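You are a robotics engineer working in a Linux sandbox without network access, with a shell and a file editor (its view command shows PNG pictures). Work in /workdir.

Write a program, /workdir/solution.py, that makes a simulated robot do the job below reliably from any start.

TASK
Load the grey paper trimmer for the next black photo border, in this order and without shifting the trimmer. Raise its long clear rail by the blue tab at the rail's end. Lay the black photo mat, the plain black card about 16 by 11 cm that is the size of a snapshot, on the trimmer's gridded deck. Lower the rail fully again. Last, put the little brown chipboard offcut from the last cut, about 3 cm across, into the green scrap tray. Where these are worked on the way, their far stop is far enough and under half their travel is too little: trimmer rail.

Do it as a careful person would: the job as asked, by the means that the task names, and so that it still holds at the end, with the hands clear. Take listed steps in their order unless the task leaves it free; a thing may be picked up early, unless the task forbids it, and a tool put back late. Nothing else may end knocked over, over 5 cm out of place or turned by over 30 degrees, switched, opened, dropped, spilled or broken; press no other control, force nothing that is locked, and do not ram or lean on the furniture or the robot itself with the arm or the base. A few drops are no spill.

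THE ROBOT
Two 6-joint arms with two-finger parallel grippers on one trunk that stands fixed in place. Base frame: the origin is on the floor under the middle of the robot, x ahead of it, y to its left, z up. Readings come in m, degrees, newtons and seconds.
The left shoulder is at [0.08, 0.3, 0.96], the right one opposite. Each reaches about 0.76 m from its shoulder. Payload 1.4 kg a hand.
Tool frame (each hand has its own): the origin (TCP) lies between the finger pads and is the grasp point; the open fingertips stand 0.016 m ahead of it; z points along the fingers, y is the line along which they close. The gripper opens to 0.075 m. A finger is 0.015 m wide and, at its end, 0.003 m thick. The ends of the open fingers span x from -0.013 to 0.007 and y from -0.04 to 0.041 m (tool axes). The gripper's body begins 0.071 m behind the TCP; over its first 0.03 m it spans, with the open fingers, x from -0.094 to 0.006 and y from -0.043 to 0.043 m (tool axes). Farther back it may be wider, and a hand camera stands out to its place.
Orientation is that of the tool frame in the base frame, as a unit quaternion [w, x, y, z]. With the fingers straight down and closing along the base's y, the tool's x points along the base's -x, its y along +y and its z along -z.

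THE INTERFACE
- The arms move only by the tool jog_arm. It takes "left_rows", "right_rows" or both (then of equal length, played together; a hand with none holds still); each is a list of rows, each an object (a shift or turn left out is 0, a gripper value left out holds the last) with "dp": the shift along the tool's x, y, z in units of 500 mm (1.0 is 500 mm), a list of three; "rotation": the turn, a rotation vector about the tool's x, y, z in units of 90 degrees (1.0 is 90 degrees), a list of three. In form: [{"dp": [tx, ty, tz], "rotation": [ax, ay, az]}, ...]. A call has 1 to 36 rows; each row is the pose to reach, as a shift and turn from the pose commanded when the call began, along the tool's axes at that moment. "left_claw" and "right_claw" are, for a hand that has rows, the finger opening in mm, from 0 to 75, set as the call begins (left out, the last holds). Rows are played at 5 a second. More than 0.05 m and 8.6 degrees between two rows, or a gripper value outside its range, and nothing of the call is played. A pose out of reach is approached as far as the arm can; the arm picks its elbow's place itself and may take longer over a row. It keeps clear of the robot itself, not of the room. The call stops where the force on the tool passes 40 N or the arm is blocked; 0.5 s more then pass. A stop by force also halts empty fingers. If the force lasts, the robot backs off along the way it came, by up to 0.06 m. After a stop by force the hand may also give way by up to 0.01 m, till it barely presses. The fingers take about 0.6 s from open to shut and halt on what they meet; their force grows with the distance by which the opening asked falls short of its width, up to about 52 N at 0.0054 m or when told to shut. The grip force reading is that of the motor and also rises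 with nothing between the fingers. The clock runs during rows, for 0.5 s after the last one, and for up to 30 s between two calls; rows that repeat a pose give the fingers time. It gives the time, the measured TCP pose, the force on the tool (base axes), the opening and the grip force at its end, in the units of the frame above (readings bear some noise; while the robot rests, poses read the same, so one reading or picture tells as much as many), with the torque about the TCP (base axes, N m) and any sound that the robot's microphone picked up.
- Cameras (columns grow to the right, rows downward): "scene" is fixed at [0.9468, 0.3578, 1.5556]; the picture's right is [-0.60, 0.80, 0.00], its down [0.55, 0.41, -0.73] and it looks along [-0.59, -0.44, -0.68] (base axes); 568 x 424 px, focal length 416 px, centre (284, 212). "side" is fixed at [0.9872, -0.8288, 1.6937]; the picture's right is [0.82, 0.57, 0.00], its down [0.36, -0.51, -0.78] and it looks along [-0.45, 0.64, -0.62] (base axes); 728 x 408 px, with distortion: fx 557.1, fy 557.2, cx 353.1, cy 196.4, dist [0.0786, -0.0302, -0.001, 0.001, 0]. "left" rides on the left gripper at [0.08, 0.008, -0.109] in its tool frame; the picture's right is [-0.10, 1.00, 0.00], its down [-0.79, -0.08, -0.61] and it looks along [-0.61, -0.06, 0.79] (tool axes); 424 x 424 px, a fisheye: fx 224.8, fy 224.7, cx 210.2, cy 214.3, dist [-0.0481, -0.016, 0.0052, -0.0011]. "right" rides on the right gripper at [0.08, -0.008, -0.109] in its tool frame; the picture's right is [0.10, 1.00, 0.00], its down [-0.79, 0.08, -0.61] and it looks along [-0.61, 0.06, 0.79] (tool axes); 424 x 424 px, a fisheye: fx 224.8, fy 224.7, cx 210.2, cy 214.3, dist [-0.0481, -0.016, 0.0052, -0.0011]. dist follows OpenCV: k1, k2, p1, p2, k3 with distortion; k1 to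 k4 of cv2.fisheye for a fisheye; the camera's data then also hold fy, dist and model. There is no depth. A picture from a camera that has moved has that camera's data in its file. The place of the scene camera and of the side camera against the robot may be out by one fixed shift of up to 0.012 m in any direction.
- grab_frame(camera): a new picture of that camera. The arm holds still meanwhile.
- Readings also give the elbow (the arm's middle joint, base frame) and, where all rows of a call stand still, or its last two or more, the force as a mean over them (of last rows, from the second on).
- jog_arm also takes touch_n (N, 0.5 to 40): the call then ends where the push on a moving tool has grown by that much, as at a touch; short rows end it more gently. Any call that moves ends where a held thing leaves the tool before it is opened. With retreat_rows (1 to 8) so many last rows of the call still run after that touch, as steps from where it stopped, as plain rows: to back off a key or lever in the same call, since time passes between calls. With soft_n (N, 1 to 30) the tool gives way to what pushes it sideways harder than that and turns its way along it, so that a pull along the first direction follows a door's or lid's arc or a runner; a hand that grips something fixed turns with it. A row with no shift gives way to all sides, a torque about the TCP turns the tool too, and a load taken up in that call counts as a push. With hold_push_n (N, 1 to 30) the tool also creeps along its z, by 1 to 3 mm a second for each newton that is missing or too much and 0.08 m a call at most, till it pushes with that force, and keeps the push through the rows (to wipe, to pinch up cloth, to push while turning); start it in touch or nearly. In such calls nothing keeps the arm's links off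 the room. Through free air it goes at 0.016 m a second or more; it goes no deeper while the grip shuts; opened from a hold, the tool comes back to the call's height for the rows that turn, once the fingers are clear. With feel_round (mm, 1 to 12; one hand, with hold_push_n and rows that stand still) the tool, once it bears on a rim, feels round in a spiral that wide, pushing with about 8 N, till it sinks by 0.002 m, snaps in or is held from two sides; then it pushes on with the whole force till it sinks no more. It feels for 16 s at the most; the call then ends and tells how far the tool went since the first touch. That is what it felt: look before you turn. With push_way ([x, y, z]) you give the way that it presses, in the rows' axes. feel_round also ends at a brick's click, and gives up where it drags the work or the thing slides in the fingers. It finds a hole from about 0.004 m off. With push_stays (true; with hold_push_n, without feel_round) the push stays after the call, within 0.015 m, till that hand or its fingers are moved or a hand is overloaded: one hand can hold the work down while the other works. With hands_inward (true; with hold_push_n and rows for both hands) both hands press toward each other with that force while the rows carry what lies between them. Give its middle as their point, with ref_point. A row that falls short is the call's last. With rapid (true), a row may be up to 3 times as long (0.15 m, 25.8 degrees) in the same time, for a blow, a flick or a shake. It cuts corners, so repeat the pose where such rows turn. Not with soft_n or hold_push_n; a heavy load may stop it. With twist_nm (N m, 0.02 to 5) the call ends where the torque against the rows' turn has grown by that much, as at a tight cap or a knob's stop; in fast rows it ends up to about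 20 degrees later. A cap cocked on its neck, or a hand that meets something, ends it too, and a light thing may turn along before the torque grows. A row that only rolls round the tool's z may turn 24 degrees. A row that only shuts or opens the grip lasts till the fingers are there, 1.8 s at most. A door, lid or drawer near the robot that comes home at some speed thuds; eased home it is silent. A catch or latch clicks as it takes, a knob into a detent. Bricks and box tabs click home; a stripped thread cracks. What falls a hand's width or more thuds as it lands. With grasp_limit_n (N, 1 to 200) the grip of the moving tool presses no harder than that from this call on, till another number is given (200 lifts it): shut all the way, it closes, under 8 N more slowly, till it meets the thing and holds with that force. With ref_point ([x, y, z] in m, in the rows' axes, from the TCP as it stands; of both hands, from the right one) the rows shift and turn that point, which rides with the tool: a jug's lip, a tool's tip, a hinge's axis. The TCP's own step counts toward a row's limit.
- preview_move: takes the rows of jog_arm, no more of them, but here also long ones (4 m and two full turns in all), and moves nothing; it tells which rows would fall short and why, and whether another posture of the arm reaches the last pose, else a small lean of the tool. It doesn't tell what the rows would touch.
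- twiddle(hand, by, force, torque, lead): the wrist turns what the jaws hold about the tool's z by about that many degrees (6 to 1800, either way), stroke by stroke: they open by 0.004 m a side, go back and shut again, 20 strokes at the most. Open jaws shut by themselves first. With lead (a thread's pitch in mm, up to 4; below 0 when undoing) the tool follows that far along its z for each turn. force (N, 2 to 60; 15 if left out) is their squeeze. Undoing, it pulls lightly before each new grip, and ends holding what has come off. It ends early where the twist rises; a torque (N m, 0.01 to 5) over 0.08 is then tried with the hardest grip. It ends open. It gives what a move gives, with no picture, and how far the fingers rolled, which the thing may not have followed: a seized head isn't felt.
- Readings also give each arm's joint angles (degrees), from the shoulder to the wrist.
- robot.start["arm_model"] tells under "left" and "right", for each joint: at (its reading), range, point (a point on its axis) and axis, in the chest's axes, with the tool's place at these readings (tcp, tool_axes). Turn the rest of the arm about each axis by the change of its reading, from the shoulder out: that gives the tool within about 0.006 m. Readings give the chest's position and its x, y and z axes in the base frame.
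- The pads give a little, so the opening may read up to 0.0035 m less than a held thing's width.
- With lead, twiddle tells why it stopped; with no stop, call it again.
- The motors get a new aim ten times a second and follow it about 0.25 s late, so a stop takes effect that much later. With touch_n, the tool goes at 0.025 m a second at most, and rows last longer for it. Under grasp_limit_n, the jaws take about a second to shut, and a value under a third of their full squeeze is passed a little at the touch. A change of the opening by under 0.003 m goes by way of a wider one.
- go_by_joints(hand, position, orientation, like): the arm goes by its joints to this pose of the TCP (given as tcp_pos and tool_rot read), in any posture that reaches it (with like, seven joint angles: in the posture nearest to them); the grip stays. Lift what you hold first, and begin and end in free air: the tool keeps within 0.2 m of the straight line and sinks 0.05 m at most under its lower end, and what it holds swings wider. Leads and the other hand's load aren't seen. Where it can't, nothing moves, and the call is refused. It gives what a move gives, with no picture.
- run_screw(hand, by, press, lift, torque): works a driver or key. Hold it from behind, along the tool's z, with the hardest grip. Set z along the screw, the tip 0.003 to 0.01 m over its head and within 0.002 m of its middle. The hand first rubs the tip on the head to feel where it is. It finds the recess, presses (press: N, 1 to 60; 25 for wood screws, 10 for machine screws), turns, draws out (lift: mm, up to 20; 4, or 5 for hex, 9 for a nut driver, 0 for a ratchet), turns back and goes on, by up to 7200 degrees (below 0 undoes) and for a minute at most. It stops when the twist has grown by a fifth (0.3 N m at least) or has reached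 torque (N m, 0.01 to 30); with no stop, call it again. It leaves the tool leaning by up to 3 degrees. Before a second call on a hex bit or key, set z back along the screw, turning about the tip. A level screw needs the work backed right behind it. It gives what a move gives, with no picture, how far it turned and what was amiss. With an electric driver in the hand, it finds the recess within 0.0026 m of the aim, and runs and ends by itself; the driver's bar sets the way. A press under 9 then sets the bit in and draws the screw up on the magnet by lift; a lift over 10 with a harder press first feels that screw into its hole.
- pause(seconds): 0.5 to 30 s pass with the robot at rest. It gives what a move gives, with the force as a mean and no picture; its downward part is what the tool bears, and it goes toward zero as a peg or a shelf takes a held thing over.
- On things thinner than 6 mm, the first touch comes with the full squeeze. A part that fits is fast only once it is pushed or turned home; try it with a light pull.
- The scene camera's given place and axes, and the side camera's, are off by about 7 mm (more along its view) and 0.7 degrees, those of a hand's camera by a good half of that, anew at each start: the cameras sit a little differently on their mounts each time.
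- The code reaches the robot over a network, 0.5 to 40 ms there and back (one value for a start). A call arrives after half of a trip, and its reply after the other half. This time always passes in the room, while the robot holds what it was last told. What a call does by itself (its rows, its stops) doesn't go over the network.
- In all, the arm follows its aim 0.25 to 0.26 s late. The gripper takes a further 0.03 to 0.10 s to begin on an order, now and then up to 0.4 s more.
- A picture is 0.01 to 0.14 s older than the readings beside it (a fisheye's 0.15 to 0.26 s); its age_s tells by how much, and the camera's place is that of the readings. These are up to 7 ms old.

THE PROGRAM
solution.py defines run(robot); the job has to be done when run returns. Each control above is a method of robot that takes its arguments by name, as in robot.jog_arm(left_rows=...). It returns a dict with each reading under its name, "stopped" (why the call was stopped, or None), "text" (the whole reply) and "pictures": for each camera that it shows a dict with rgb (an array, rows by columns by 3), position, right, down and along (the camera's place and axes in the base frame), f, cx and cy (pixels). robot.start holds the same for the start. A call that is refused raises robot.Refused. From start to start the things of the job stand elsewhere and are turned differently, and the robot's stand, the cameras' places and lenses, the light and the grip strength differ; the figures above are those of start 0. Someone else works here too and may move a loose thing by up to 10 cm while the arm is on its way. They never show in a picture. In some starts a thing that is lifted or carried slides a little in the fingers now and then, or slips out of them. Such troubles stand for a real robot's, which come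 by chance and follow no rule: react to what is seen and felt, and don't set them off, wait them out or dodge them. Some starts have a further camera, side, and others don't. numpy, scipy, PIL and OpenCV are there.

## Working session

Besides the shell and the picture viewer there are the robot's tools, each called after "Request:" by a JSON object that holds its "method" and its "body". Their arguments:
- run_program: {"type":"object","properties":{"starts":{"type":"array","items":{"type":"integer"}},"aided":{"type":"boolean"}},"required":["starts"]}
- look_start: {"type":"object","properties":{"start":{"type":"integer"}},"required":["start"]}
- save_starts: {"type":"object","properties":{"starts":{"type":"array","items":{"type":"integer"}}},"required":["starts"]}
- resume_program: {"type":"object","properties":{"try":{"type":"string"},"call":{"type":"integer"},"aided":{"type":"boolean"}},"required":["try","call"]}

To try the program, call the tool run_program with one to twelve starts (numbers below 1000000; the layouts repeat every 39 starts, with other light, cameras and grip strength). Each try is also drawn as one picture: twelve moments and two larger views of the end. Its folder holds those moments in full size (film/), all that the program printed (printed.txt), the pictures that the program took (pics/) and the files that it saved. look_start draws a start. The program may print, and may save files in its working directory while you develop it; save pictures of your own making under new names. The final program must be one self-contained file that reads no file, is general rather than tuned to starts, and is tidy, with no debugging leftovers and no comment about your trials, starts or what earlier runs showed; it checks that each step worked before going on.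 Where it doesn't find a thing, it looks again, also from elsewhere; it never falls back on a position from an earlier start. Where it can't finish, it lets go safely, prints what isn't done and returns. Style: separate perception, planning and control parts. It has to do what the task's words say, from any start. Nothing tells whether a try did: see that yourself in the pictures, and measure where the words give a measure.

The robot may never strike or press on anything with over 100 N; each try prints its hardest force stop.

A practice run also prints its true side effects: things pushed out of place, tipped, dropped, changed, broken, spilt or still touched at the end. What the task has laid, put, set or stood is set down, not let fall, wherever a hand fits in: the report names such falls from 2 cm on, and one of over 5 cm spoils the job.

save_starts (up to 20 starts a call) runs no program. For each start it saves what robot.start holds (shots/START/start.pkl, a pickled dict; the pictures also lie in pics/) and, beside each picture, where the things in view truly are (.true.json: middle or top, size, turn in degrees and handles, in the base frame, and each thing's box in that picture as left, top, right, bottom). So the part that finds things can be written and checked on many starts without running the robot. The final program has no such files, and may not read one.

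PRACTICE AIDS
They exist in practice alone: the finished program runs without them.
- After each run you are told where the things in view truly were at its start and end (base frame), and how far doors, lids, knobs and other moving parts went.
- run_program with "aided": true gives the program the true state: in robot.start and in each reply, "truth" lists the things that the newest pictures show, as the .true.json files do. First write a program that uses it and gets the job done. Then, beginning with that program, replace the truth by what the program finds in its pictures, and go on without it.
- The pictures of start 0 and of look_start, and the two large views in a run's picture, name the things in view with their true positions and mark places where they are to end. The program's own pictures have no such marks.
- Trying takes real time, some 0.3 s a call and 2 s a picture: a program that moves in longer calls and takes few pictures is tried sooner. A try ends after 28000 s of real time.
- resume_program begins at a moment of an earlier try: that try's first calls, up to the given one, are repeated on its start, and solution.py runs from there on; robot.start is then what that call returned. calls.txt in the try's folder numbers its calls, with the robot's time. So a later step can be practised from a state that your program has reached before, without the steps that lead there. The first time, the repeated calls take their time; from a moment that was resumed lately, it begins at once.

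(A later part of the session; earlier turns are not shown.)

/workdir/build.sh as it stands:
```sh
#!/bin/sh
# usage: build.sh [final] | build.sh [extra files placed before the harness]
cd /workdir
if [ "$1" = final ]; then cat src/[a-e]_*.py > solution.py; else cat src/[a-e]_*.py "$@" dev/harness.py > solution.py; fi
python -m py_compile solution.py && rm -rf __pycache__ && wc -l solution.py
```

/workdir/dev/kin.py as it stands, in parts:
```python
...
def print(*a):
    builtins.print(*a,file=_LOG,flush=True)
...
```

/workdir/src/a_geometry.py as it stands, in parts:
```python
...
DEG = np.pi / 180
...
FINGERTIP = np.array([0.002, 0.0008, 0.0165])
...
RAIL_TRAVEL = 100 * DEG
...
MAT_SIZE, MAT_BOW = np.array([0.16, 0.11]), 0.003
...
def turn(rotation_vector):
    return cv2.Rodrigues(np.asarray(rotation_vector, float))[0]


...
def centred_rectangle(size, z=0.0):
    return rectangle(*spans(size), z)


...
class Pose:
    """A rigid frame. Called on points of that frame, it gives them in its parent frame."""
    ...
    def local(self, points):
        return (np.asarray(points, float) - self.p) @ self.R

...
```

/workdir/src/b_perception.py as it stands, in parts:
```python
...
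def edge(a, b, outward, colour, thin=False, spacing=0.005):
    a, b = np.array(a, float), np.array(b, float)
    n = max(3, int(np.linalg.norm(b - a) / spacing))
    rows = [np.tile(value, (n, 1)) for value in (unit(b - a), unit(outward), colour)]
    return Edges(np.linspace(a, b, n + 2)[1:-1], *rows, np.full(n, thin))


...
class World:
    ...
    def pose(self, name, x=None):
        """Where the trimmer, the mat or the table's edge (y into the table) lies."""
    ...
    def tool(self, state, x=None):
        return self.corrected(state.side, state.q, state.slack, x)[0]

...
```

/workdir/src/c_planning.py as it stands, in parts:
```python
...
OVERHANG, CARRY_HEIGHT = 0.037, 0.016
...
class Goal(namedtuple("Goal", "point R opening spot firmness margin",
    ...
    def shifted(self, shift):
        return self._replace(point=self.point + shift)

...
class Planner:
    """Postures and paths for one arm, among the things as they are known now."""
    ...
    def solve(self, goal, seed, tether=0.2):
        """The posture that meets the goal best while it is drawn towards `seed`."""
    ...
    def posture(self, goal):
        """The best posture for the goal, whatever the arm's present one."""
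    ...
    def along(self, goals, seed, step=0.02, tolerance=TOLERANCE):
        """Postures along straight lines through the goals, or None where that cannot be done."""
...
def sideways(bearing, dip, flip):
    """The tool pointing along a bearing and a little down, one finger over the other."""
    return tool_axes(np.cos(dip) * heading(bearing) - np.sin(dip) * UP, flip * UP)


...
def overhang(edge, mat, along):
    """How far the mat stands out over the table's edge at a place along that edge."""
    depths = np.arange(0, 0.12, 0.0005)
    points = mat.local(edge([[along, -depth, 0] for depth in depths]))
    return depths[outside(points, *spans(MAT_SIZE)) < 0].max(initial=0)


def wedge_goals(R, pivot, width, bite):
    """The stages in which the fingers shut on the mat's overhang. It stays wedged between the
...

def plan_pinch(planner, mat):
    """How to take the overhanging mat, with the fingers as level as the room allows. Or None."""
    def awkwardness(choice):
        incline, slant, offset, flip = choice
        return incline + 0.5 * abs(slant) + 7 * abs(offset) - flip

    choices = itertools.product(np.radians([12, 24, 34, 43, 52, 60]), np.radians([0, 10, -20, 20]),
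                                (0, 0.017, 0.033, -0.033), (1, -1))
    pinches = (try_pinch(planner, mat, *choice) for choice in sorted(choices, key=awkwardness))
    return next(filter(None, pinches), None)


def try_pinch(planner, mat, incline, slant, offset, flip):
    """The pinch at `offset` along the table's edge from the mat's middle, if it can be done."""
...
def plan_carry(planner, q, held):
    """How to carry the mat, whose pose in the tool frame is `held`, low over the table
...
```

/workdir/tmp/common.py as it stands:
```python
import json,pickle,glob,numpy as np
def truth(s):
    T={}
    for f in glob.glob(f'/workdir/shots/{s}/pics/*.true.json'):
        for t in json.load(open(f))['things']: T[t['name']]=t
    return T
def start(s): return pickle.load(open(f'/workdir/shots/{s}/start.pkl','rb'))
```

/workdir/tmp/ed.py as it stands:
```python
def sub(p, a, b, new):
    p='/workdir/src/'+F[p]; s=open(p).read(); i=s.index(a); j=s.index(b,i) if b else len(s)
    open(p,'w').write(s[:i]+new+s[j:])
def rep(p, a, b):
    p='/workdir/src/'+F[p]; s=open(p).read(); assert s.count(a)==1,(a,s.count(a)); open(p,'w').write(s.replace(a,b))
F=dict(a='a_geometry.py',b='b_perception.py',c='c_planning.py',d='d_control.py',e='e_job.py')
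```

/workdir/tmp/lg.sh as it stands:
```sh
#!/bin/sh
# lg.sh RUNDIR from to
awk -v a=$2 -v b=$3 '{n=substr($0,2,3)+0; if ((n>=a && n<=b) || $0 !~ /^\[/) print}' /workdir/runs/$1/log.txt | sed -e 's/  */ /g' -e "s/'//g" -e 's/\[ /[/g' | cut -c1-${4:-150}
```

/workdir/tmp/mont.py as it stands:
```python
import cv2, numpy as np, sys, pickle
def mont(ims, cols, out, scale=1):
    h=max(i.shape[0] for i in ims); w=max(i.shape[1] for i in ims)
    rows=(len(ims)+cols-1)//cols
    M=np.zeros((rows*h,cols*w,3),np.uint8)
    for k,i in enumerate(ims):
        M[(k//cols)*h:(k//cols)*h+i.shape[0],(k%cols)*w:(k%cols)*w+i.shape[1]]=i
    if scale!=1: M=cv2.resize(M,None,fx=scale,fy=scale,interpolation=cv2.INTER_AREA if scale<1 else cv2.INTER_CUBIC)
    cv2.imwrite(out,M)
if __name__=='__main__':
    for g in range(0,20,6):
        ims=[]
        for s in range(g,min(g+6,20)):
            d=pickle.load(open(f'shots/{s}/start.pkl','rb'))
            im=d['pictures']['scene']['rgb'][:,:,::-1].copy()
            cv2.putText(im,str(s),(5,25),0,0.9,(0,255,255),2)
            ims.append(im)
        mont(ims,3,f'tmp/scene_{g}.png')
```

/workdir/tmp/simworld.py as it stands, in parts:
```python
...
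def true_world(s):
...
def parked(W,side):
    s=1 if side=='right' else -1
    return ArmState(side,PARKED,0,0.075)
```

Request:
{"method": "run_program", "body": {"starts": [8,15,1,11], "aided": true}}

```text
start 8: the program ran to its end; ended at 154 s after 65 calls; force stops 0; side effects: beach snapshot mat is still touched; picture: runs/019_start8/film.png
truly, at the start (base frame, m): trimmer rail middle [0.631, -0.037, 0.774], turned to -0.0 degrees (shut 0.0, open 100.0); black photo mat middle [0.453, 0.198, 0.762], its own corners [[0.358, 0.219, 0.76], [0.467, 0.102, 0.76], [0.547, 0.177, 0.76], [0.438, 0.294, 0.76]], 100% lying open; trimmer deck top [0.599, 0.009, 0.771], turned -45.0 degrees; chipboard offcut middle [0.616, 0.282, 0.761], turned -5.0 degrees; green scrap tray middle [0.556, 0.346, 0.775], turned 39.0 degrees; beach snapshot middle [0.318, 0.361, 0.762], its own corners [[0.227, 0.372, 0.76], [0.342, 0.272, 0.76], [0.409, 0.349, 0.76], [0.294, 0.449, 0.761]], 100% lying open; hills snapshot middle [0.463, 0.463, 0.762], its own corners [[0.375, 0.485, 0.76], [0.476, 0.373, 0.76], [0.552, 0.441, 0.76], [0.45, 0.554, 0.76]], 100% lying open; swing-out ruler middle [0.532, 0.098, 0.768], turned to 0.0 degrees (shut 0.0, open 90.0); rubber brayer middle [0.424, 0.601, 0.772], turned -42.0 degrees; journal card middle [0.548, 0.598, 0.761], its own corners [[0.486, 0.585, 0.76], [0.542, 0.534, 0.76], [0.61, 0.61, 0.76], [0.554, 0.661, 0.76]], 100% lying open; paper trimmer middle [0.598, 0.015, 0.77], turned -45.0 degrees; fern card middle [0.756, 0.331, 0.763], its own corners [[0.706, 0.291, 0.76], [0.779, 0.272, 0.763], [0.805, 0.37, 0.762], [0.732, 0.39, 0.76]], 100% lying open; rubber roller middle [0.474, 0.658, 0.776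], turned to -0.1 degrees (shut 0.0, open 360.0); narrow black mat middle [0.633, 0.583, 0.761], its own corners [[0.551, 0.516, 0.76], [0.572, 0.497, 0.76], [0.715, 0.65, 0.76], [0.694, 0.67, 0.76]], 100% lying open; width stop middle [0.725, 0.117, 0.779], slid to 0.0 (shut 0.0, open 0.09)
truly, at the end (base frame, m): trimmer rail middle [0.782, 0.115, 0.97], turned to 100.0 degrees (shut 0.0, open 100.0); black photo mat middle [0.39, 0.095, 0.772], its own corners [[0.296, 0.113, 0.786], [0.409, 0.001, 0.786], [0.484, 0.076, 0.76], [0.37, 0.189, 0.76]], 100% lying open; trimmer deck top [0.599, 0.008, 0.771], turned -45.0 degrees; chipboard offcut middle [0.616, 0.282, 0.761], turned -5.0 degrees; green scrap tray middle [0.556, 0.346, 0.775], turned 39.0 degrees; swing-out ruler middle [0.532, 0.096, 0.768], turned to 0.0 degrees (shut 0.0, open 90.0); paper trimmer middle [0.599, 0.014, 0.77], turned -45.0 degrees; beach snapshot middle [0.318, 0.361, 0.762], its own corners [[0.227, 0.372, 0.76], [0.342, 0.272, 0.76], [0.409, 0.349, 0.76], [0.294, 0.449, 0.761]], 100% lying open; width stop middle [0.724, 0.116, 0.779], slid to 0.0 (shut 0.0, open 0.09); hills snapshot middle [0.463, 0.463, 0.762], its own corners [[0.375, 0.485, 0.76], [0.476, 0.373, 0.76], [0.552, 0.441, 0.76], [0.45, 0.554, 0.76]], 100% lying open
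truly, parts that move: trimmer rail turns from 0 (shut) to 100 (open) degrees: -0 at the start, -0 to 100 on the way, 100 at the end; swing-out ruler turns from 0 (shut) to 90 (open) degrees: 0 at the start, 0 to 0 on the way, 0 at the end; rubber roller turns from 0 (shut) to 360 (open) degrees: -0.1 at the start, -0.1 to -0.1 on the way, -0.1 at the end; width stop slides from 0 (shut) to 90 (open) mm: 0 at the start, 0 to 0 on the way, 0 at the end
olution.py", line 1668, in advance_mat
    carry_mat(worker, pinch.held)
    ~~~~~~~~~^^^^^^^^^^^^^^^^^^^^
  File "solution.py", line 1646, in carry_mat
    carry = required(plan_carry(worker.planner(), arm.aim, held, 1.5), "the deck is out of reach")
                     ~~~~~~~~~~^^^^^^^^^^^^^^^^^^^^^^^^^^^^^^^^^^^^^^
  File "solution.py", line 1829, in _w
    t0 = _time.process_time(); r = f(*a, **k); log("  ", name, "=>", _fmt(r), f"{_time.process_time()-t0:.1f}s"); return r
                                   ~^^^^^^^^^
TypeError: plan_carry() takes 3 positional arguments but 4 were given

start 15: the program ran to its end; ended at 550 s after 236 calls; force stops 0; side effects: none; picture: runs/019_start15/film.png
truly, at the start (base frame, m): trimmer rail middle [0.472, 0.42, 0.774], turned to -0.0 degrees (shut 0.0, open 100.0); black photo mat middle [0.18, 0.46, 0.762], its own corners [[0.098, 0.408, 0.76], [0.258, 0.402, 0.76], [0.262, 0.512, 0.76], [0.102, 0.518, 0.76]], 100% lying open; trimmer deck top [0.417, 0.43, 0.771], turned 0.0 degrees; chipboard offcut middle [0.034, 0.555, 0.761], turned -35.0 degrees; green scrap tray middle [0.182, 0.654, 0.775], turned 174.0 degrees; fern card middle [0.3, 0.768, 0.763], its own corners [[0.293, 0.705, 0.76], [0.359, 0.743, 0.763], [0.308, 0.831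, 0.762], [0.242, 0.793, 0.76]], 100% lying open; hills snapshot middle [0.0, 0.655, 0.762], its own corners [[-0.078, 0.608, 0.76], [0.073, 0.6, 0.76], [0.078, 0.702, 0.76], [-0.073, 0.71, 0.76]], 100% lying open; swing-out ruler middle [0.307, 0.445, 0.768], turned to 0.0 degrees (shut 0.0, open 90.0); width stop middle [0.43, 0.595, 0.779], slid to 0.0 (shut 0.0, open 0.09); black feather die-cut middle [0.35, 0.822, 0.763], turned 20.0 degrees; beach snapshot middle [-0.03, 0.48, 0.762], its own corners [[-0.102, 0.424, 0.76], [0.049, 0.434, 0.76], [0.042, 0.536, 0.76], [-0.109, 0.526, 0.761]], 100% lying open; narrow black mat middle [0.035, 0.86, 0.761], its own corners [[0.024, 0.755, 0.76], [0.053, 0.756, 0.76], [0.046, 0.965, 0.76], [0.017, 0.964, 0.76]], 100% lying open; black compass die-cut middle [0.367, 0.852, 0.763], turned -3.0 degrees; black wheel die-cut middle [0.354, 0.885, 0.763], turned 0.0 degrees; paper trimmer middle [0.412, 0.434, 0.77], turned 0.0 degrees; black arrow die-cut middle [0.341, 0.906, 0.763], turned 50.0 degrees
truly, at the end (base frame, m): trimmer rail middle [0.472, 0.628, 0.971], turned to 98.0 degrees (shut 0.0, open 100.0); black photo mat middle [0.206, 0.358, 0.762], its own corners [[0.126, 0.303, 0.76], [0.285, 0.302, 0.76], [0.286, 0.412, 0.76], [0.126, 0.413, 0.76]], 100% lying open; trimmer deck top [0.417, 0.43, 0.771], turned 0.0 degrees; chipboard offcut middle [0.034, 0.555, 0.761], turned -35.0 degrees; green scrap tray middle [0.182, 0.654, 0.775], turned 174.0 degrees; swing-out ruler middle [0.307, 0.445, 0.768], turned to 0.0 degrees (shut 0.0, open 90.0); width stop middle [0.43, 0.595, 0.779], slid to 0.0 (shut 0.0, open 0.09); paper trimmer middle [0.413, 0.434, 0.77], turned 0.0 degrees; fern card middle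 [0.3, 0.768, 0.763], its own corners [[0.293, 0.705, 0.76], [0.359, 0.743, 0.763], [0.308, 0.831, 0.762], [0.242, 0.793, 0.76]], 100% lying open
truly, parts that move: trimmer rail turns from 0 (shut) to 100 (open) degrees: -0 at the start, -0 to 99.2 on the way, 98 at the end; swing-out ruler turns from 0 (shut) to 90 (open) degrees: 0 at the start, 0 to 0 on the way, 0 at the end; width stop slides from 0 (shut) to 90 (open) mm: 0 at the start, 0 to 0 on the way, 0 at the end
Could not lay the mat on the deck: the fingers missed the mat.
Not done: lay the mat on the deck; lower the rail; put the offcut into the tray

start 1: the program ran to its end; ended at 164 s after 67 calls; force stops 0; side effects: beach snapshot mat is still touched; picture: runs/019_start1/film.png
truly, at the start (base frame, m): trimmer rail middle [0.56, -0.037, 0.774], turned to -0.0 degrees (shut 0.0, open 100.0); black photo mat middle [0.382, 0.198, 0.762], its own corners [[0.287, 0.219, 0.76], [0.396, 0.102, 0.76], [0.477, 0.177, 0.76], [0.368, 0.294, 0.76]], 100% lying open; trimmer deck top [0.528, 0.009, 0.771], turned -45.0 degrees; chipboard offcut middle [0.324, 0.291, 0.761], turned -91.0 degrees; green scrap tray middle [0.536, 0.392, 0.775], turned -139.0 degrees; beach snapshot middle [0.247, 0.361, 0.762], its own corners [[0.157, 0.372, 0.76], [0.271, 0.272, 0.76], [0.338, 0.349, 0.76], [0.224, 0.449, 0.761]], 100% lying open; hills snapshot middle [0.392, 0.463, 0.762], its own corners [[0.304, 0.485, 0.76], [0.405, 0.373, 0.76], [0.481, 0.441, 0.76], [0.38, 0.554, 0.76]], 100% lying open; swing-out ruler middle [0.461, 0.098, 0.768], turned to 0.0 degrees (shut 0.0, open 90.0); rubber brayer middle [0.353, 0.601, 0.772], turned -42.0 degrees; fern card middle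 [0.685, 0.331, 0.763], its own corners [[0.635, 0.291, 0.76], [0.708, 0.272, 0.763], [0.735, 0.37, 0.762], [0.662, 0.39, 0.76]], 100% lying open; journal card middle [0.477, 0.598, 0.761], its own corners [[0.415, 0.585, 0.76], [0.471, 0.534, 0.76], [0.54, 0.61, 0.76], [0.483, 0.661, 0.76]], 100% lying open; width stop middle [0.654, 0.117, 0.779], slid to 0.0 (shut 0.0, open 0.09); paper trimmer middle [0.528, 0.015, 0.77], turned -45.0 degrees; narrow black mat middle [0.562, 0.583, 0.761], its own corners [[0.48, 0.516, 0.76], [0.501, 0.497, 0.76], [0.644, 0.65, 0.76], [0.623, 0.67, 0.76]], 100% lying open; rubber roller middle [0.403, 0.658, 0.776], turned to -0.1 degrees (shut 0.0, open 360.0); black feather die-cut middle [0.758, 0.334, 0.763], turned -25.0 degrees
truly, at the end (base frame, m): trimmer rail middle [0.708, 0.111, 0.971], turned to 98.6 degrees (shut 0.0, open 100.0); black photo mat middle [0.328, 0.104, 0.784], its own corners [[0.237, 0.122, 0.813], [0.357, 0.016, 0.811], [0.42, 0.087, 0.76], [0.301, 0.194, 0.76]], 97% lying open; trimmer deck top [0.528, 0.009, 0.771], turned -45.0 degrees; chipboard offcut middle [0.324, 0.291, 0.761], turned -91.0 degrees; green scrap tray middle [0.536, 0.392, 0.775], turned -139.0 degrees; swing-out ruler middle [0.461, 0.097, 0.768], turned to 0.0 degrees (shut 0.0, open 90.0); paper trimmer middle [0.528, 0.015, 0.77], turned -45.0 degrees; beach snapshot middle [0.247, 0.361, 0.762], its own corners [[0.157, 0.372, 0.76], [0.271, 0.272, 0.76], [0.338, 0.349, 0.76], [0.224, 0.449, 0.761]], 100% lying open; width stop middle [0.654, 0.117, 0.779], slid to 0.0 (shut 0.0, open 0.09); hills snapshot middle [0.392, 0.463, 0.762], its own corners [[0.304, 0.485, 0.76], [0.405, 0.373, 0.76], [0.481, 0.441, 0.76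], [0.38, 0.554, 0.76]], 100% lying open
truly, parts that move: trimmer rail turns from 0 (shut) to 100 (open) degrees: -0 at the start, -0 to 98.6 on the way, 98.6 at the end; swing-out ruler turns from 0 (shut) to 90 (open) degrees: 0 at the start, 0 to 0 on the way, 0 at the end; width stop slides from 0 (shut) to 90 (open) mm: 0 at the start, 0 to 0 on the way, 0 at the end; rubber roller turns from 0 (shut) to 360 (open) degrees: -0.1 at the start, -0.1 to -0.1 on the way, -0.1 at the end
olution.py", line 1668, in advance_mat
    carry_mat(worker, pinch.held)
    ~~~~~~~~~^^^^^^^^^^^^^^^^^^^^
  File "solution.py", line 1646, in carry_mat
    carry = required(plan_carry(worker.planner(), arm.aim, held, 1.5), "the deck is out of reach")
                     ~~~~~~~~~~^^^^^^^^^^^^^^^^^^^^^^^^^^^^^^^^^^^^^^
  File "solution.py", line 1829, in _w
    t0 = _time.process_time(); r = f(*a, **k); log("  ", name, "=>", _fmt(r), f"{_time.process_time()-t0:.1f}s"); return r
                                   ~^^^^^^^^^
TypeError: plan_carry() takes 3 positional arguments but 4 were given

start 11: the program ran to its end; ended at 160 s after 67 calls; force stops 0; side effects: beach snapshot mat is still touched; picture: runs/019_start11/film.png
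truly, at the start (base frame, m): trimmer rail middle [0.595, -0.072, 0.774], turned to -0.0 degrees (shut 0.0, open 100.0); black photo mat middle [0.417, 0.163, 0.762], its own corners [[0.323, 0.183, 0.76], [0.432, 0.067, 0.76], [0.512, 0.142, 0.76], [0.403, 0.258, 0.76]], 100% lying open; trimmer deck top [0.563, -0.026, 0.771], turned -45.0 degrees; chipboard offcut middle [0.446, 0.273, 0.761], turned -53.0 degrees; green scrap tray middle [0.574, 0.27, 0.775], turned -45.0 degrees; beach snapshot middle [0.283, 0.325, 0.762], its own corners [[0.192, 0.337, 0.76], [0.307, 0.237, 0.76], [0.374, 0.314, 0.76], [0.259, 0.414, 0.761]], 100% lying open; hills snapshot middle [0.428, 0.428, 0.762], its own corners [[0.339, 0.45, 0.76], [0.441, 0.337, 0.76], [0.516, 0.405, 0.76], [0.415, 0.518, 0.76]], 100% lying open; rubber brayer middle [0.388, 0.566, 0.772], turned -42.0 degrees; swing-out ruler middle [0.496, 0.062, 0.768], turned to 0.0 degrees (shut 0.0, open 90.0); journal card middle [0.513, 0.562, 0.761], its own corners [[0.45, 0.55, 0.76], [0.506, 0.499, 0.76], [0.575, 0.575, 0.76], [0.519, 0.625, 0.76]], 100% lying open; narrow black mat middle [0.597, 0.548, 0.761], its own corners [[0.515, 0.481, 0.76], [0.536, 0.461, 0.76], [0.68, 0.615, 0.76], [0.659, 0.635, 0.76]], 100% lying open; rubber roller middle [0.438, 0.622, 0.776], turned to -0.1 degrees (shut 0.0, open 360.0); fern card middle [0.72, 0.296, 0.763], its own corners [[0.671, 0.256, 0.76], [0.744, 0.236, 0.763], [0.77, 0.335, 0.762], [0.697, 0.355, 0.76]], 100% lying open; paper trimmer middle [0.563, -0.02, 0.77], turned -45.0 degrees; width stop middle [0.689, 0.081, 0.779], slid to 0.0 (shut 0.0, open 0.09); black feather die-cut middle [0.793, 0.298, 0.763], turned -25.0 degrees
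truly, at the end (base frame, m): trimmer rail middle [0.735, 0.068, 0.971], turned to 95.1 degrees (shut 0.0, open 100.0); black photo mat middle [0.361, 0.071, 0.786], its own corners [[0.272, 0.094, 0.814], [0.385, -0.019, 0.814], [0.452, 0.049, 0.76], [0.339, 0.161, 0.76]], 100% lying open; trimmer deck top [0.564, -0.027, 0.771], turned -45.0 degrees; chipboard offcut middle [0.446, 0.273, 0.761], turned -53.0 degrees; green scrap tray middle [0.574, 0.27, 0.775], turned -45.0 degrees; swing-out ruler middle [0.496, 0.061, 0.768], turned to 0.0 degrees (shut 0.0, open 90.0); paper trimmer middle [0.563, -0.021, 0.77], turned -45.0 degrees; beach snapshot middle [0.283, 0.325, 0.762], its own corners [[0.192, 0.337, 0.76], [0.307, 0.237, 0.76], [0.374, 0.314, 0.76], [0.259, 0.414, 0.761]], 100% lying open; width stop middle [0.689, 0.081, 0.779], slid to 0.0 (shut 0.0, open 0.09); hills snapshot middle [0.428, 0.428, 0.762], its own corners [[0.339, 0.45, 0.76], [0.441, 0.337, 0.76], [0.516, 0.405, 0.76], [0.415, 0.518, 0.76]], 100% lying open
truly, parts that move: trimmer rail turns from 0 (shut) to 100 (open) degrees: -0 at the start, -0 to 99.1 on the way, 95.1 at the end; swing-out ruler turns from 0 (shut) to 90 (open) degrees: 0 at the start, 0 to 0 on the way, 0 at the end; rubber roller turns from 0 (shut) to 360 (open) degrees: -0.1 at the start, -0.1 to -0.1 on the way, -0.1 at the end; width stop slides from 0 (shut) to 90 (open) mm: 0 at the start, 0 to 0 on the way, 0 at the end
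olution.py", line 1668, in advance_mat
    carry_mat(worker, pinch.held)
    ~~~~~~~~~^^^^^^^^^^^^^^^^^^^^
  File "solution.py", line 1646, in carry_mat
    carry = required(plan_carry(worker.planner(), arm.aim, held, 1.5), "the deck is out of reach")
                     ~~~~~~~~~~^^^^^^^^^^^^^^^^^^^^^^^^^^^^^^^^^^^^^^
  File "solution.py", line 1829, in _w
    t0 = _time.process_time(); r = f(*a, **k); log("  ", name, "=>", _fmt(r), f"{_time.process_time()-t0:.1f}s"); return r
                                   ~^^^^^^^^^
TypeError: plan_carry() takes 3 positional arguments but 4 were given
```

```bash
cd /workdir/tmp && python - <<'EOF'
from ed import *
rep('e','arm.aim, held, 1.5)','arm.aim, held)')
EOF
python -m pylint --version 2>&1 | head -1; python -m pyflakes --version 2>&1 | head -1; grep -n "SETBACK\|plan_pinch" ../runs/019_start15/log.txt | cut -c1-170 | head -14; ./lg.sh 019_start15 52 90 140 | grep -v absorb
```

```text
python3.13: No module named pylint
python3.13: No module named pyflakes
73:[ 43    99]    plan_pinch => None 0.0s
75:[ 43    99]    plan_pinch => ([0.4 0.3 2.2 1.  2.  0.5], (G59, G59, G59), (G59)..8, P[-422.1 -442.4] 180) 5.6s
92:[ 53   130]    plan_pinch => ([0.4 0.3 2.3 1.  2.  0.5], (G59, G59, G59), (G59)..8, P[-422.  -440.7] 180) 5.5s
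108:[ 69   162] SETBACK the fingers missed the mat
118:[ 75   173]    plan_pinch => None 0.0s
120:[ 75   173]    plan_pinch => ([0.4 0.3 2.2 1.  2.  0.5], (G59, G59, G59), (G59)..8, P[-421.7 -440.7] 180) 3.9s
137:[ 85   200]    plan_pinch => ([0.4 0.3 2.2 1.  2.  0.5], (G59, G59, G59), (G59)..8, P[-420.9 -440.4] 180) 7.3s
153:[101   235] SETBACK the fingers missed the mat
163:[107   246]    plan_pinch => None 0.7s
165:[107   246]    plan_pinch => ([0.4 0.3 2.2 1.  2.  0.5], (G59, G59, G59), (G59)..8, P[-420.7 -440.1] 180) 4.8s
182:[117   275]    plan_pinch => ([0.4 0.3 2.2 1.  2.  0.5], (G59, G59, G59), (G59)..8, P[-420.3 -440. ] 180) 7.2s
198:[133   310] SETBACK the fingers missed the mat
208:[139   321]    plan_pinch => None 0.0s
210:[139   321]    plan_pinch => ([0.4 0.3 2.2 1.  2.  0.5], (G59, G59, G59), (G59)..8, P[-420.2 -440. ] 180) 7.2s
[52 130] locate_mat>look_at>grip l tip [-204.7 -125.6 98.4] miss [-0.5 0.2 -0. ] F [-1.0, -0.4, -0.4] w 74.7 0.0 
[53 130] TRUE black photo mat {centre: [0.207, 0.345, 0.762], top_z: 0.764, yaw: -2, cz: [-1, -1, 0, 0]}
[53 130] find_mat => True 0.5s
[53 130] plan_slide_on_deck => None 0.0s
[53 130] plan_carry => (([0.2 0.2 2.4 0.9 2.1 0.3])..19, G13, (G30, G30, G72, G72, G72), P[0. 0.] 0) 1.6s
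[53 130] plan_pinch => ([0.4 0.3 2.3 1. 2. 0.5], (G59, G59, G59), (G59)..8, P[-422. -440.7] 180) 5.5s
[54 138] pinch_mat>grip l tip [-204.8 -125.8 98.3] miss [-0.5 0.4 -0. ] F [-1.7, 0.5, 0.2] w 56.6 0.1 
[55 140] pinch_mat>travel l tip [-206.2 -133.3 65.4] miss [-1.2 -0.2 -1. ] F [-0.6, -0.2, 1.4] w 56.6 0.1 
[57 142] pinch_mat>trace l tip [-206.8 -134.7 17.7] miss [-1.7 -1.1 -0.9] F [0.8, -0.3, 1.2] w 56.6 0.1 
[59 144] pinch_mat>approach>trace l tip [-209. -124.4 3.6] miss [-1.1 1.2 -1.2] F [1.1, -1.6, -0.7] w 56.6 0.1 
[60 146] pinch_mat>approach>trace l tip [-209.8 -120.7 -4. ] miss [-0.9 0.4 -0.7] F [-0.3, -1.1, 0.7] w 56.6 0.1 
[61 149] pinch_mat>grip l tip [-211.4 -117.5 -4.1] miss [-2.2 3.4 -0.7] F [-0.6, 0.8, 1.1] w 27.0 0.3 
[62 151] pinch_mat>trace l tip [-207.6 -118.9 2.1] miss [1.5 0.9 0.8] F [-0.8, -1.1, -1.3] w 24.8 0.0 
[63 153] pinch_mat>trace l tip [-210.8 -116.9 6.2] miss [-1.7 1.3 0.1] F [0.8, -0.7, -1.1] w 21.8 0.1 
[64 154] pinch_mat>trace l tip [-211.9 -112.5 17.7] miss [-2.7 1.6 -0.5] F [-1.6, -0.1, -1.8] w 17.8 0.1 
[65 156] pinch_mat>trace l tip [-212.6 -108.7 29.7] miss [-3.4 -0. -1.1] F [0.1, -1.6, -3.2] w 13.7 0.0 
[66 157] pinch_mat>trace l tip [-210.2 -101.3 42.4] miss [-1.2 -0.2 -0.6] F [1.1, -1.1, -2.0] w 9.6 0.1 
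[67 159] pinch_mat>trace l tip [-210.9 -92.1 53.4] miss [-1.9 -0.3 -0.5] F [1.7, -1.8, -1.2] w 6.7 0.2 
[68 160] pinch_mat>trace l tip [-211.5 -81.1 63.7] miss [-2.3 0. 0.1] F [2.1, -1.7, -0.9] w 0.0 3.7 
[69 162] SETBACK the fingers missed the mat
[71 166] _b>back_off l tip [-204.9 -99.6 98.3] miss [-0.2 0.7 0.6] F [0.5, 1.0, -1.7] w 0.0 2.5 
[72 168] _b>back_off l tip [-205. -98.7 128.5] miss [0. 0.6 0.1] F [0.7, -1.2, -2.2] w 0.0 2.8 
[73 171] locate_mat>look_at>travel l tip [-211.1 -60.7 101.4] miss [0.3 0. -0.4] F [-2.1, -2.1, -0.3] w 0.0 3.6 
[74 173] locate_mat>look_at>grip l tip [-210.4 -60. 101. ] miss [1.1 0.6 -0.8] F [1.2, 0.0, -0.1] w 75.1 0.0 
[75 173] TRUE black photo mat {centre: [0.207, 0.363, 0.762], top_z: 0.764, yaw: 0, cz: [0, 0, 0, 0]}
[75 173] find_mat => True 0.4s
[75 173] plan_slide_on_deck => None 0.0s
[75 173] plan_pinch => None 0.0s
[75 173] plan_carry => (([0.2 0.2 2.4 0.9 2.1 0.3])..19, G13, (G30, G30, G72, G72, G72), P[0. 0.] 0) 1.0s
[75 173] plan_pinch => ([0.4 0.3 2.2 1. 2. 0.5], (G59, G59, G59), (G59)..8, P[-421.7 -440.7] 180) 3.9s
[75 173] plan_slide_to_edge => (0.000, [-0.2 -0.1 2.6 0.7 1.6 -0.8], (G90, G90), P[-209.9 -91.5] 0) 4.4s
[76 181] slide_mat>travel l tip [-210.4 -67.4 47. ] miss [-0.2 -0.2 -1. ] F [1.0, 0.5, -0.6] w 75.1 0.1 
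[78 187] slide_mat>grip l tip [-210.8 -66.8 47.2] miss [-0.1 0.6 -0.8] F [-1.9, 0.2, 0.1] w 0.4 0.1 
[79 190] slide_mat>trace l tip [-210.6 -66.1 0.4] miss [-0.5 1.2 0.2] F [0.9, -0.5, 4.0] w 0.4 0.1 
[80 191] slide_mat>trace l tip [-210.3 -66.7 0.2] miss [-0.2 0.7 0. ] F [-0.5, -0.6, 5.7] w 0.4 0.0 
[81 193] slide_mat>trace l tip [-208. -90.1 0.2] miss [1.9 0.8 -0. ] F [2.3, 2.3, 2.9] w 0.4 0.0 
[82 195] slide_mat>trace l tip [-210. -92.6 47.5] miss [-0.1 -0.9 -0.7] F [-0.1, 0.9, -3.2] w 0.4 0.0 
[83 198] locate_mat>look_at>travel l tip [-213.2 -64.7 100.2] miss [-1.6 0.3 -0.8] F [-2.6, -1.4, -0.5] w 0.4 0.1 
[84 200] locate_mat>look_at>grip l tip [-213. -64.5 100.6] miss [-1.4 0.3 -0.5] F [-3.3, -2.0, -1.3] w 75.1 0.0 
[85 200] TRUE black photo mat {centre: [0.208, 0.34, 0.762], top_z: 0.764, yaw: 1, cz: [-1, -1, 0, 0]}
[85 200] find_mat => True 0.6s
[85 200] plan_slide_on_deck => None 0.0s
[85 200] plan_carry => (([0.2 0.2 2.4 0.9 2.1 0.3])..19, G13, (G30, G30, G72, G72, G72), P[0. 0.] 0) 1.8s
[85 200] plan_pinch => ([0.4 0.3 2.2 1. 2. 0.5], (G59, G59, G59), (G59)..8, P[-420.9 -440.4] 180) 7.3s
[86 210] pinch_mat>grip l tip [-212.8 -64.6 100.8] miss [-1.1 -0.1 -0.4] F [-1.5, -2.1, -0.9] w 57.0 0.1 
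[87 213] pinch_mat>travel l tip [-205.1 -139. 66.2] miss [-1.4 0.6 -0.2] F [1.0, 0.1, 0.8] w 57.0 0.1 
[89 216] pinch_mat>trace l tip [-205.8 -140. 18.1] miss [-2. -0.1 -0.1] F [0.8, 0.3, 1.9] w 57.0 0.0 
```

```bash
cd /workdir/tmp && cat m.py | head -30; ls ../runs/019_start15/pics | sed -n 18,34p | tr '\n' ' '; ls ../runs/019_start15/film; grep -n "plan_pinch\|SETBACK" ../runs/018_start15/log.txt | cut -c1-150; cat t_all.py; cat simworld.py
```

```text
import sys,glob,cv2,pickle,numpy as np
sys.path.insert(0,'/workdir/tmp')
from mont import mont
run=glob.glob(f'/workdir/runs/{sys.argv[1]}*')[0]; cols=int(sys.argv[2]); sc=float(sys.argv[3])
V=pickle.load(open(run+'/views.pkl','rb'))['views']
sel=[]
for a in sys.argv[4:]:
    if a in('left','right','scene','side'): sel+=[v for v in V if v['name']==a]
    elif '-' in a:
        x,y=map(int,a.split('-')); sel+=[v for v in V if x<=v['n']<=y and v['name']=='left']
    else: sel+=[v for v in V if v['n']==int(a)]
ims=[]
for v in sel:
    im=(255*(v['pic']['rgb'][...,::-1]/255)**0.7).astype(np.uint8).copy()
    cv2.putText(im,f"{v['n']} {v['name']}",(3,14),0,0.5,(0,255,255),1); ims.append(im)
mont(ims,cols,'/workdir/tmp/a.png',sc)
009_left.png 011_left.json 011_left.png 014_left.json 014_left.png 016_left.json 016_left.png 019_left.json 019_left.png 022_left.json 022_left.png 025_left.json 025_left.png 028_left.json 028_left.png 029_scene.json 029_scene.png 00_0s.png
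01_18s.png
02_52s.png
03_79s.png
04_99s.png
05_130s.png
06_173s.png
07_222s.png
08_285s.png
09_362s.png
10_462s.png
11_550s.png
73:[ 43   101]    plan_pinch => None 0.0s
75:[ 43   101]    plan_pinch => None 18.8s
76:[ 43   101]    plan_pinch => None 8.3s
77:[ 43   101]    plan_pinch => None 8.0s
78:[ 43   101]    plan_pinch => None 10.4s
80:[ 43   101] SETBACK the mat cannot be slid to the edge
90:[ 50   142]    plan_pinch => None 0.0s
92:[ 50   142]    plan_pinch => None 18.7s
93:[ 50   142]    plan_pinch => None 8.2s
94:[ 50   142]    plan_pinch => None 7.9s
95:[ 50   142]    plan_pinch => None 8.9s
97:[ 50   142] SETBACK the mat cannot be slid to the edge
107:[ 57   183]    plan_pinch => None 0.0s
109:[ 57   183]    plan_pinch => None 15.9s
110:[ 57   183]    plan_pinch => None 13.8s
111:[ 57   183]    plan_pinch => None 9.0s
112:[ 57   183]    plan_pinch => None 9.5s
114:[ 57   183] SETBACK the mat cannot be slid to the edge
124:[ 64   224]    plan_pinch => None 0.0s
126:[ 64   224]    plan_pinch => ([ 0.8  0.8  2.   1.5  2.  -1.9], (G22, G22, G22), (G22, G22, G22, G22), P[-424.7 -442.8] -0) 13.0s
143:[ 74   264]    plan_pinch => None 17.5s
145:[ 74   264]    plan_pinch => ([ 0.8  0.8  2.   1.5  2.  -1.9], (G22, G22, G22), (G22, G22, G22, G22), P[-424.5 -441.5] -0) 19.0s
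162:[ 84   315]    plan_pinch => None 22.2s
164:[ 84   315]    plan_pinch => ([ 0.8  0.8  2.   1.5  2.  -1.9], (G22, G22, G22), (G22, G22, G22, G22), P[-424.3 -440.2] -0) 13.6s
181:[ 94   367]    plan_pinch => None 19.2s
183:[ 94   367]    plan_pinch => ([ 0.8  0.8  2.   1.5  2.  -1.9], (G22, G22, G22), (G22, G22, G22, G22), P[-424.3 -439.6] -0) 16.6s
199:[104   418]    plan_pinch => ([ 0.8  0.8  2.   1.5  2.  -1.9], (G22, G22, G22), (G22, G22, G22, G22), P[-424.  -439.3] -0) 15.2s
from simworld import *
from multiprocessing import Pool
def one(s):
    W=true_world(s); W.rail_angle=RAIL_TRAVEL; P=lambda: Planner(W,'left',parked(W,'right')); o=f"{s}:"
    inc=lambda q: round(np.degrees(np.arccos(abs(P().gaps(q,0)[0].R[2,1]))))
    t0=time.time(); sl=plan_slide_to_edge(P())
    if sl:
        W.expect_mat(sl.target); p=plan_pinch(P(),W.pose('mat')); q=P().along([*p.way_in,*p.stages],p.q)
        c=q and plan_carry(P(),q[-1].q,p.held)
        o+=f" slide{len(sl.goals)} inc{np.degrees(np.arccos(abs(p.stages[0].R[2,1]))):.0f} path{bool(q)}"
        if c:
            a=[Posture(x,0,0) for x in c.path]; b=a and P().along(c.release[:3],a[-1].q); e=b and P().along(c.release[2:],b[-1].q)
            z=W.pose('trimmer').R.T@c.release[0].R[:,2]
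            o+=f" carry flip{np.sign(p.stages[0].R[2,1]):.0f} held{p.held.p*1e3} maxinc{a and max(inc(x.q) for x in a[8:])} maxc{a and max(x.cost for x in a):.0f} top{a and max(P().gaps(x.q,0)[0](p.held.p)[2] for x in a)*1e3-760:.0f} low{a and min((P().gaps(x.q,0)[0]@p.held)(centred_rectangle(MAT_SIZE))[:,2].min() for x in a[8:])*1e3-760:.0f} dir{np.degrees(np.arctan2(z[1],z[0])):.0f} {[x and (inc(x[-1].q),round(x[-1].q[2]/DEG)) for x in (a,b,e)]}"
    else: o+=" NOSLIDE"
    o+=f" {time.time()-t0:.0f}s"
    for a,b in((0,RAIL_TRAVEL),(RAIL_TRAVEL,0)):
        W.rail_angle=a; wi,sw,wo=plan_swing(W.pose('trimmer'),a,b); q=P().posture(wi[0]); W.rail_angle=None
        r=P().along(wi+sw+wo,q.q); o+=f" rail{q.feasible and r and round(np.degrees(min(x.q[2] for x in r)))}"
    W.rail_angle=0; k=W.offcut and plan_pick(P())
    if k:
        r=P().along([k.goal.shifted(HOVER),k.goal],k.q); d=plan_drop(P(),k.q)
        T=P().gaps(r[-1].q,0)[0]
        o+=f" open{k.goal.opening*1e3:.0f} lean{np.degrees(np.arccos(-T.R[2,2])):.0f} el{np.degrees(r[-1].q[2]):.0f}"+("" if d else " NODROP")
    else: o+=" NOPICK"
    return o
with Pool(2) as p: print("\n".join(p.map(one,[int(a) for a in sys.argv[1:]],1)))
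import sys,time; sys.path[:0]=['/workdir/tmp']
from common import *
exec(''.join(open(f'/workdir/src/{n}.py').read() for n in('a_geometry','b_perception','c_planning')))
np.set_printoptions(suppress=True,linewidth=200,precision=0)
def true_world(s):
    st=start(s); t=truth(s); W=World(st); d=t['trimmer deck']
    W.declare('table',[0.76],[1e-3]); W.declare('trimmer',[*d['top'][:2],d['yaw']*DEG,0.0123,0.023],[1e-3]*5)
    tr=W.pose('trimmer'); W.declare('edge',[*tr([-0.237,-0.11,0])[:2],tr.yaw],[1e-3]*3)
    m=t.get('black photo mat'); c=np.array(m['own_corners']) if m else None
    W.declare('mat',[*(m['centre'] if m else tr([-0.237,0.03,0]))[:2],np.arctan2(*(c[1]-c[0])[1::-1]) if m else tr.yaw],[1e-3]*3)
    y=t['green scrap tray']; W.tray=Pose.flat(*y['centre'][:2],y['yaw']*DEG,0.76)
    o=t.get('chipboard offcut'); W.offcut=o and Pose.flat(*o['centre'][:2],o['yaw']*DEG,0.76)
    return W
def parked(W,side):
    s=1 if side=='right' else -1
    return ArmState(side,PARKED,0,0.075)
```

```bash
cd /workdir/tmp && cat replay.py; cat > t_p15.py <<'EOF'
from simworld import *
from multiprocessing import Pool
s=int(sys.argv[1])
W=true_world(s); W.rail_angle=RAIL_TRAVEL; P=Planner(W,'left',parked(W,'right'))
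tr=W.pose('trimmer'); mat=Pose.flat(*tr([-0.21,-0.11+0.055-OVERHANG,0])[:2],tr.yaw,0.76)
def why(ch):
    incline,slant,offset,flip=ch; incline*=DEG; slant*=DEG
    planner=P; edge = planner.world.pose("edge")
    place = edge.local(mat.p)[0] + offset
    far = edge.local(mat(centred_rectangle(MAT_SIZE)))[:, 1].max()
    free = overhang(edge, mat, place)
    bite = min(0.03, (free - 0.007) / np.cos(incline) ** 2, free + 0.003)
    flat = sideways(edge.yaw + np.pi / 2 + slant, 0, flip)
    R = turn(-incline * edge.R[:, 0]) @ flat
    stages = wedge_goals(R, edge([place, far, 0]), far + free, bite)
    around = stages[0]._replace(opening=stages[0].opening + 0.03)
    before = around.shifted(-(bite * np.cos(incline) + 0.012) * R[:, 2])
    postures = [planner.posture(before)]
    for goal in (before, around, stages[0], stages[-1]):
        postures.append(planner.solve(goal, postures[-1].q))
    return max(p.cost if p.feasible else 999 for p in postures[1:])
incs=(12,24,34,43,52); sl=(-20,0,10,20,30,40); offs=(0,0.033,0.05)
chs=[(i,a,o,f) for f in(1,-1) for i in incs for o in offs for a in sl]
with Pool(2) as p: r=np.array(p.map(why,chs)).reshape(2,len(incs),-1)
print(r.clip(0,99).astype(int))
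EOF
OMP_NUM_THREADS=1 python t_p15.py 15; OMP_NUM_THREADS=1 python t_p15.py 0
```

```text
import sys,glob,pickle,time; sys.path[:0]=['/workdir/tmp']
exec(''.join(open(f'/workdir/src/{n}.py').read() for n in('a_geometry','b_perception','c_planning')))
np.set_printoptions(suppress=True,linewidth=200,precision=1)
def load(run):
    D=pickle.load(open(glob.glob(f'/workdir/runs/{run}*')[0]+'/views.pkl','rb')); return D['start'],D['views']
def restore(start,v,absorb=True):
    W=World(start)
    for k,x in v['world'].items(): setattr(W,k,Pose(x[1],x[2]) if isinstance(x,tuple) and len(x)==3 and isinstance(x[0],str) else copy.deepcopy(x))
    view=View(v['name'],v['pic'],v['arm'] and ArmState(*v['arm'])); W.place_camera(view); view.spheres=v['spheres']
    if v['arm']:
        view.hide_own_gripper(W.mount(v['name']))
        if absorb: W.absorb(view,("trimmer","mat","edge","fingers"))
    return W,view
[[[99 99 99 99 99 99 53 99 99 99 99 99 53 99 99 99 99 99]
  [99 99 99 99 99 99 99 99 99 99 99 99 99 99 99 99 99 99]
  [99 99 99 99 99 99 99 99 99 99 99 99 99 99 99 99 99 99]
  [99 99 99 99 99 99 99 99 99 99 99 99 99 99 99 99 99 99]
  [99 71 30 57 99 99 99 56 30 78 99 99 99 37 99 99 99 99]]

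 [[99 99 99 99 99 78 99 99 28  4 41 99 99 24  0 13 64 99]
  [99 99 99 99 69 99 99 99 30  0  7 47 99 26  0  0  7 56]
  [99 99 99 99 48 32 99 99 44 13 18 39 99 44 17 20 24 46]
  [99 99 99 99 99 99 99 99 99 88 99 99 99 99 92 99 99 99]
  [99 99 99 99 99 99 99 99 99 99 99 99 99 99 99 99 99 99]]]
[[[99 99 99 99 99 99 99 99 99 99 99 99 99 99 99 99 99 99]
  [99 99 99 99 99 99 99 99 99 99 99 99 20 99 99 99 99 99]
  [99 84 99 99 99 99 24 94 99 99 99 99  0 99 99 99 99 99]
  [70 10 99 99 99 99  0 46 99 99 99 99  0 83 99 99 99 99]
  [14  0 55 99 99 99  0 16 99 99 99 99  0 43 99 99 99 99]]

 [[99 99 99 99 99 99 99 99 99 99 99 99 99 99 99 99 99 99]
  [99 99 99 99 99 99 99 99 99 99 99 99 99 99 99 99 99 99]
  [99 99 99 99 99 99 99 99 99 99 99 99 99 99 99 99 99 99]
  [99 99 99 99 99 99 99 99 99 99 99 99 99 99 99 99 99 99]
  [99 99 99 99 99 99 99 99 99 99 99 99 99 99 99 99 99 99]]]
```

```bash
cd /workdir/tmp && python - <<'EOF'
from ed import *
sub('c','def plan_pinch','    pinches = (try_pinch','''def plan_pinch(planner, mat):
    """How to take the overhanging mat, with the fingers as level as the room allows. Or None."""
    def awkwardness(choice):
        incline, slant, offset, flip = choice
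        may_slide_off = incline > 45 * DEG
        return incline + 0.5 * abs(slant) + 200 * offset ** 2 - 0.5 * flip + 1.5 * may_slide_off

    choices = itertools.product(np.radians([12, 24, 34, 43, 52]), np.radians([0, 10, -20, 20]),
                                (0, 0.017, 0.033, 0.047, -0.033), (1, -1))
''')
EOF
OMP_NUM_THREADS=1 python t_all.py 0 1 2 8 10 11 6 15 21 | cut -c1-200; cd .. && ./build.sh
```

```text
0: slide2 inc43 pathTrue carry flip1 held[52.  1. 30.] maxinc19 maxc0 top62 low27 dir-21 [(13, 112), (72, 47), (72, 50)] 25s rail30 rail32 open26 lean0 el54
1: slide2 inc43 pathTrue carry flip1 held[35.  1. 45.] maxinc20 maxc0 top51 low27 dir-1 [(14, 136), (72, 88), (72, 89)] 22s rail42 rail43 open26 lean0 el134
2: slide2 inc43 pathTrue carry flip1 held[35.  1. 45.] maxinc20 maxc0 top62 low27 dir-1 [(13, 125), (72, 69), (72, 71)] 25s rail41 rail43 open26 lean0 el79
8: slide2 inc24 pathTrue carry flip1 held[ 2.  1. 42.] maxinc21 maxc0 top48 low26 dir-1 [(13, 118), (72, 59), (72, 61)] 12s rail27 rail29 open26 lean19 el44
10: slide2 inc34 pathTrue carry flip1 held[19.  1. 44.] maxinc18 maxc0 top46 low26 dir-1 [(13, 132), (72, 84), (72, 85)] 15s rail38 rail40 open26 lean0 el86
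11: slide2 inc34 pathTrue carry flip1 held[19.  1. 44.] maxinc20 maxc0 top53 low25 dir-1 [(13, 123), (72, 67), (72, 68)] 15s rail36 rail39 open26 lean0 el91
6: slide2 inc34 pathTrue carry flip1 held[19.  1. 44.] maxinc24 maxc0 top51 low27 dir90 [(24, 49), (72, 69), (72, 63)] 12s rail74 rail82 open26 lean0 el140
15: slide2 inc12 pathTrue carry flip-1 held[-10.   1.  50.] maxinc69 maxc0 top102 low26 dir-70 [(37, 76), (72, 99), (72, 94)] 104s rail68 rail77 open26 lean0 el130
21: slide2 inc34 pathTrue carry flip1 held[19.  1. 44.] maxinc16 maxc0 top44 low28 dir90 [(16, 48), (72, 70), (72, 64)] 11s rail57 rail67 open26 lean0 el120
1839 solution.py
```

```bash
cd /workdir/tmp && cat > t_c15.py <<'EOF'
from simworld import *
W=true_world(15); W.rail_angle=RAIL_TRAVEL; P=Planner(W,'left',parked(W,'right'))
print(np.degrees(P.low),np.degrees(P.high))
tr=W.pose('trimmer'); mat=Pose.flat(*tr([-0.21,-0.11+0.055-OVERHANG,0])[:2],tr.yaw,0.76)
for ch in ((12,20,0.033,-1),(24,20,0.033,-1),(12,10,0.047,-1),(24,20,0.047,-1)):
    t0=time.time(); p=try_pinch(P,mat,ch[0]*DEG,ch[1]*DEG,*ch[2:])
    if not p: print(ch,None,round(time.time()-t0)); continue
    q=P.along([*p.way_in,*p.stages],p.q); c=plan_carry(P,q[-1].q,p.held); print(ch,round(time.time()-t0), tr.local(c.target.p)*1e3, round(c.target.yaw/DEG))
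    for x in c.path[::len(c.path)//6]+c.path[-1:]:
        T=P.tool(x); print('  ',np.degrees(x),tr.local(T(FINGERTIP))*1e3,round(np.degrees(np.arctan2(T.R[1,2],T.R[0,2]))),((T@p.held)(centred_rectangle(MAT_SIZE))[:,2]-0.76)*1e3)
EOF
OMP_NUM_THREADS=1 python t_c15.py; ./lg.sh 018_start15 104 126 130 | grep -v absorb | grep "carry\|TRUE black"
```

```text
[-144.  -84.   26.  -85.   12. -115.] [169. 114. 169.  85. 168. 115.]
(12, 20, 0.033, -1) 40 [  0. -70.   0.] 180
   [  40.   67.  111.   80.  119. -100.] [-177. -117.   -2.] 110 [ 13.  13. -10. -10.]
   [  32.   47.  113.   85.  118. -102.] [-155. -109.   60.] 118 [65. 86. 49. 28.]
   [   5.   27.  101.   85.  103. -107.] [-101.  -64.  109.] 152 [110. 158.  75.  27.]
   [ -8.  29.  89.  85.  89. -87.] [-74. -46. 121.] -170 [123. 174.  79.  28.]
   [-15.  36.  78.  85.  77. -60.] [-48. -46. 120.] -128 [127. 172.  76.  30.]
   [-28.  46.  71.  85.  56. -40.] [-26. -39. 103.] -91 [113. 147.  65.  31.]
   [-34.  50.  76.  78.  41. -28.] [-12. -45.  84.] -76 [ 86. 125.  65.  26.]
(24, 20, 0.033, -1) 49 [  0. -70.   0.] 180
   [  38.   52.  120.   72.  118. -111.] [-177. -115.    9.] 112 [ 29.  29. -16. -16.]
   [  34.   47.  113.   85.  117. -101.] [-156. -114.   60.] 117 [66. 87. 49. 28.]
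   [   6.   27.  101.   85.  103. -107.] [-102.  -68.  110.] 151 [110. 158.  75.  27.]
   [ -7.  29.  89.  85.  89. -87.] [-74. -49. 122.] -170 [123. 174.  79.  28.]
   [-15.  35.  78.  85.  77. -60.] [-47. -48. 122.] -128 [127. 173.  76.  30.]
   [-28.  46.  71.  85.  56. -40.] [-26. -39. 104.] -91 [113. 147.  65.  31.]
   [-34.  48.  80.  75.  40. -27.] [-15. -45.  85.] -74 [ 87. 124.  63.  27.]
(12, 10, 0.047, -1) None 13
(24, 20, 0.047, -1) None 22
[104 418] plan_carry => (([0.6 1. 2. 1.4 2.1 -2. ])..24, G13, (G30, G30, G72, G72, G72), P[0. -70.] -180) 8.5s
[117 460] plan_carry => (([0.6 1. 2. 1.4 2.1 -2. ])..24, G13, (G30, G30, G72, G72, G72), P[0. -70.] -180) 15.5s
[118 484] carry_mat l tip [-58.6 -53.4 135.3] miss [-41.9 -2.4 46.2] F [-6.3, -1.9, -1.5] w 1.5 32.3 
[119 488] carry_mat l tip [-18.2 -44.8 91.2] miss [-2.1 0.7 -2. ] F [3.6, 4.0, -1.4] w 1.5 32.3 
[120 491] carry_mat>approach>trace l tip [-26. -38.9 67. ] miss [-0.8 -0.9 -1.1] F [-1.4, -0.8, 2.0] w 1.5 32.3 
[121 493] carry_mat>approach>trace l tip [-28.1 -31.3 48.1] miss [-1.1 -0.7 -1.2] F [0.4, -0.2, 1.3] w 1.5 32.1 
[122 495] carry_mat>grip l tip [-28.1 -31.5 47.7] miss [-1.1 -0.8 -1.6] F [-0.5, 0.0, 0.8] w 35.5 0.1 
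[123 500] carry_mat>trace l tip [-30.9 -24.3 73.3] miss [-0.1 -1.8 -2.2] F [-0.2, 0.2, -1.6] w 35.5 0.0 
[126 504] TRUE black photo mat {centre: [0.417, 0.354, 0.772], top_z: 0.774, yaw: -177, cz: [11, 11, 8, 8]}
```

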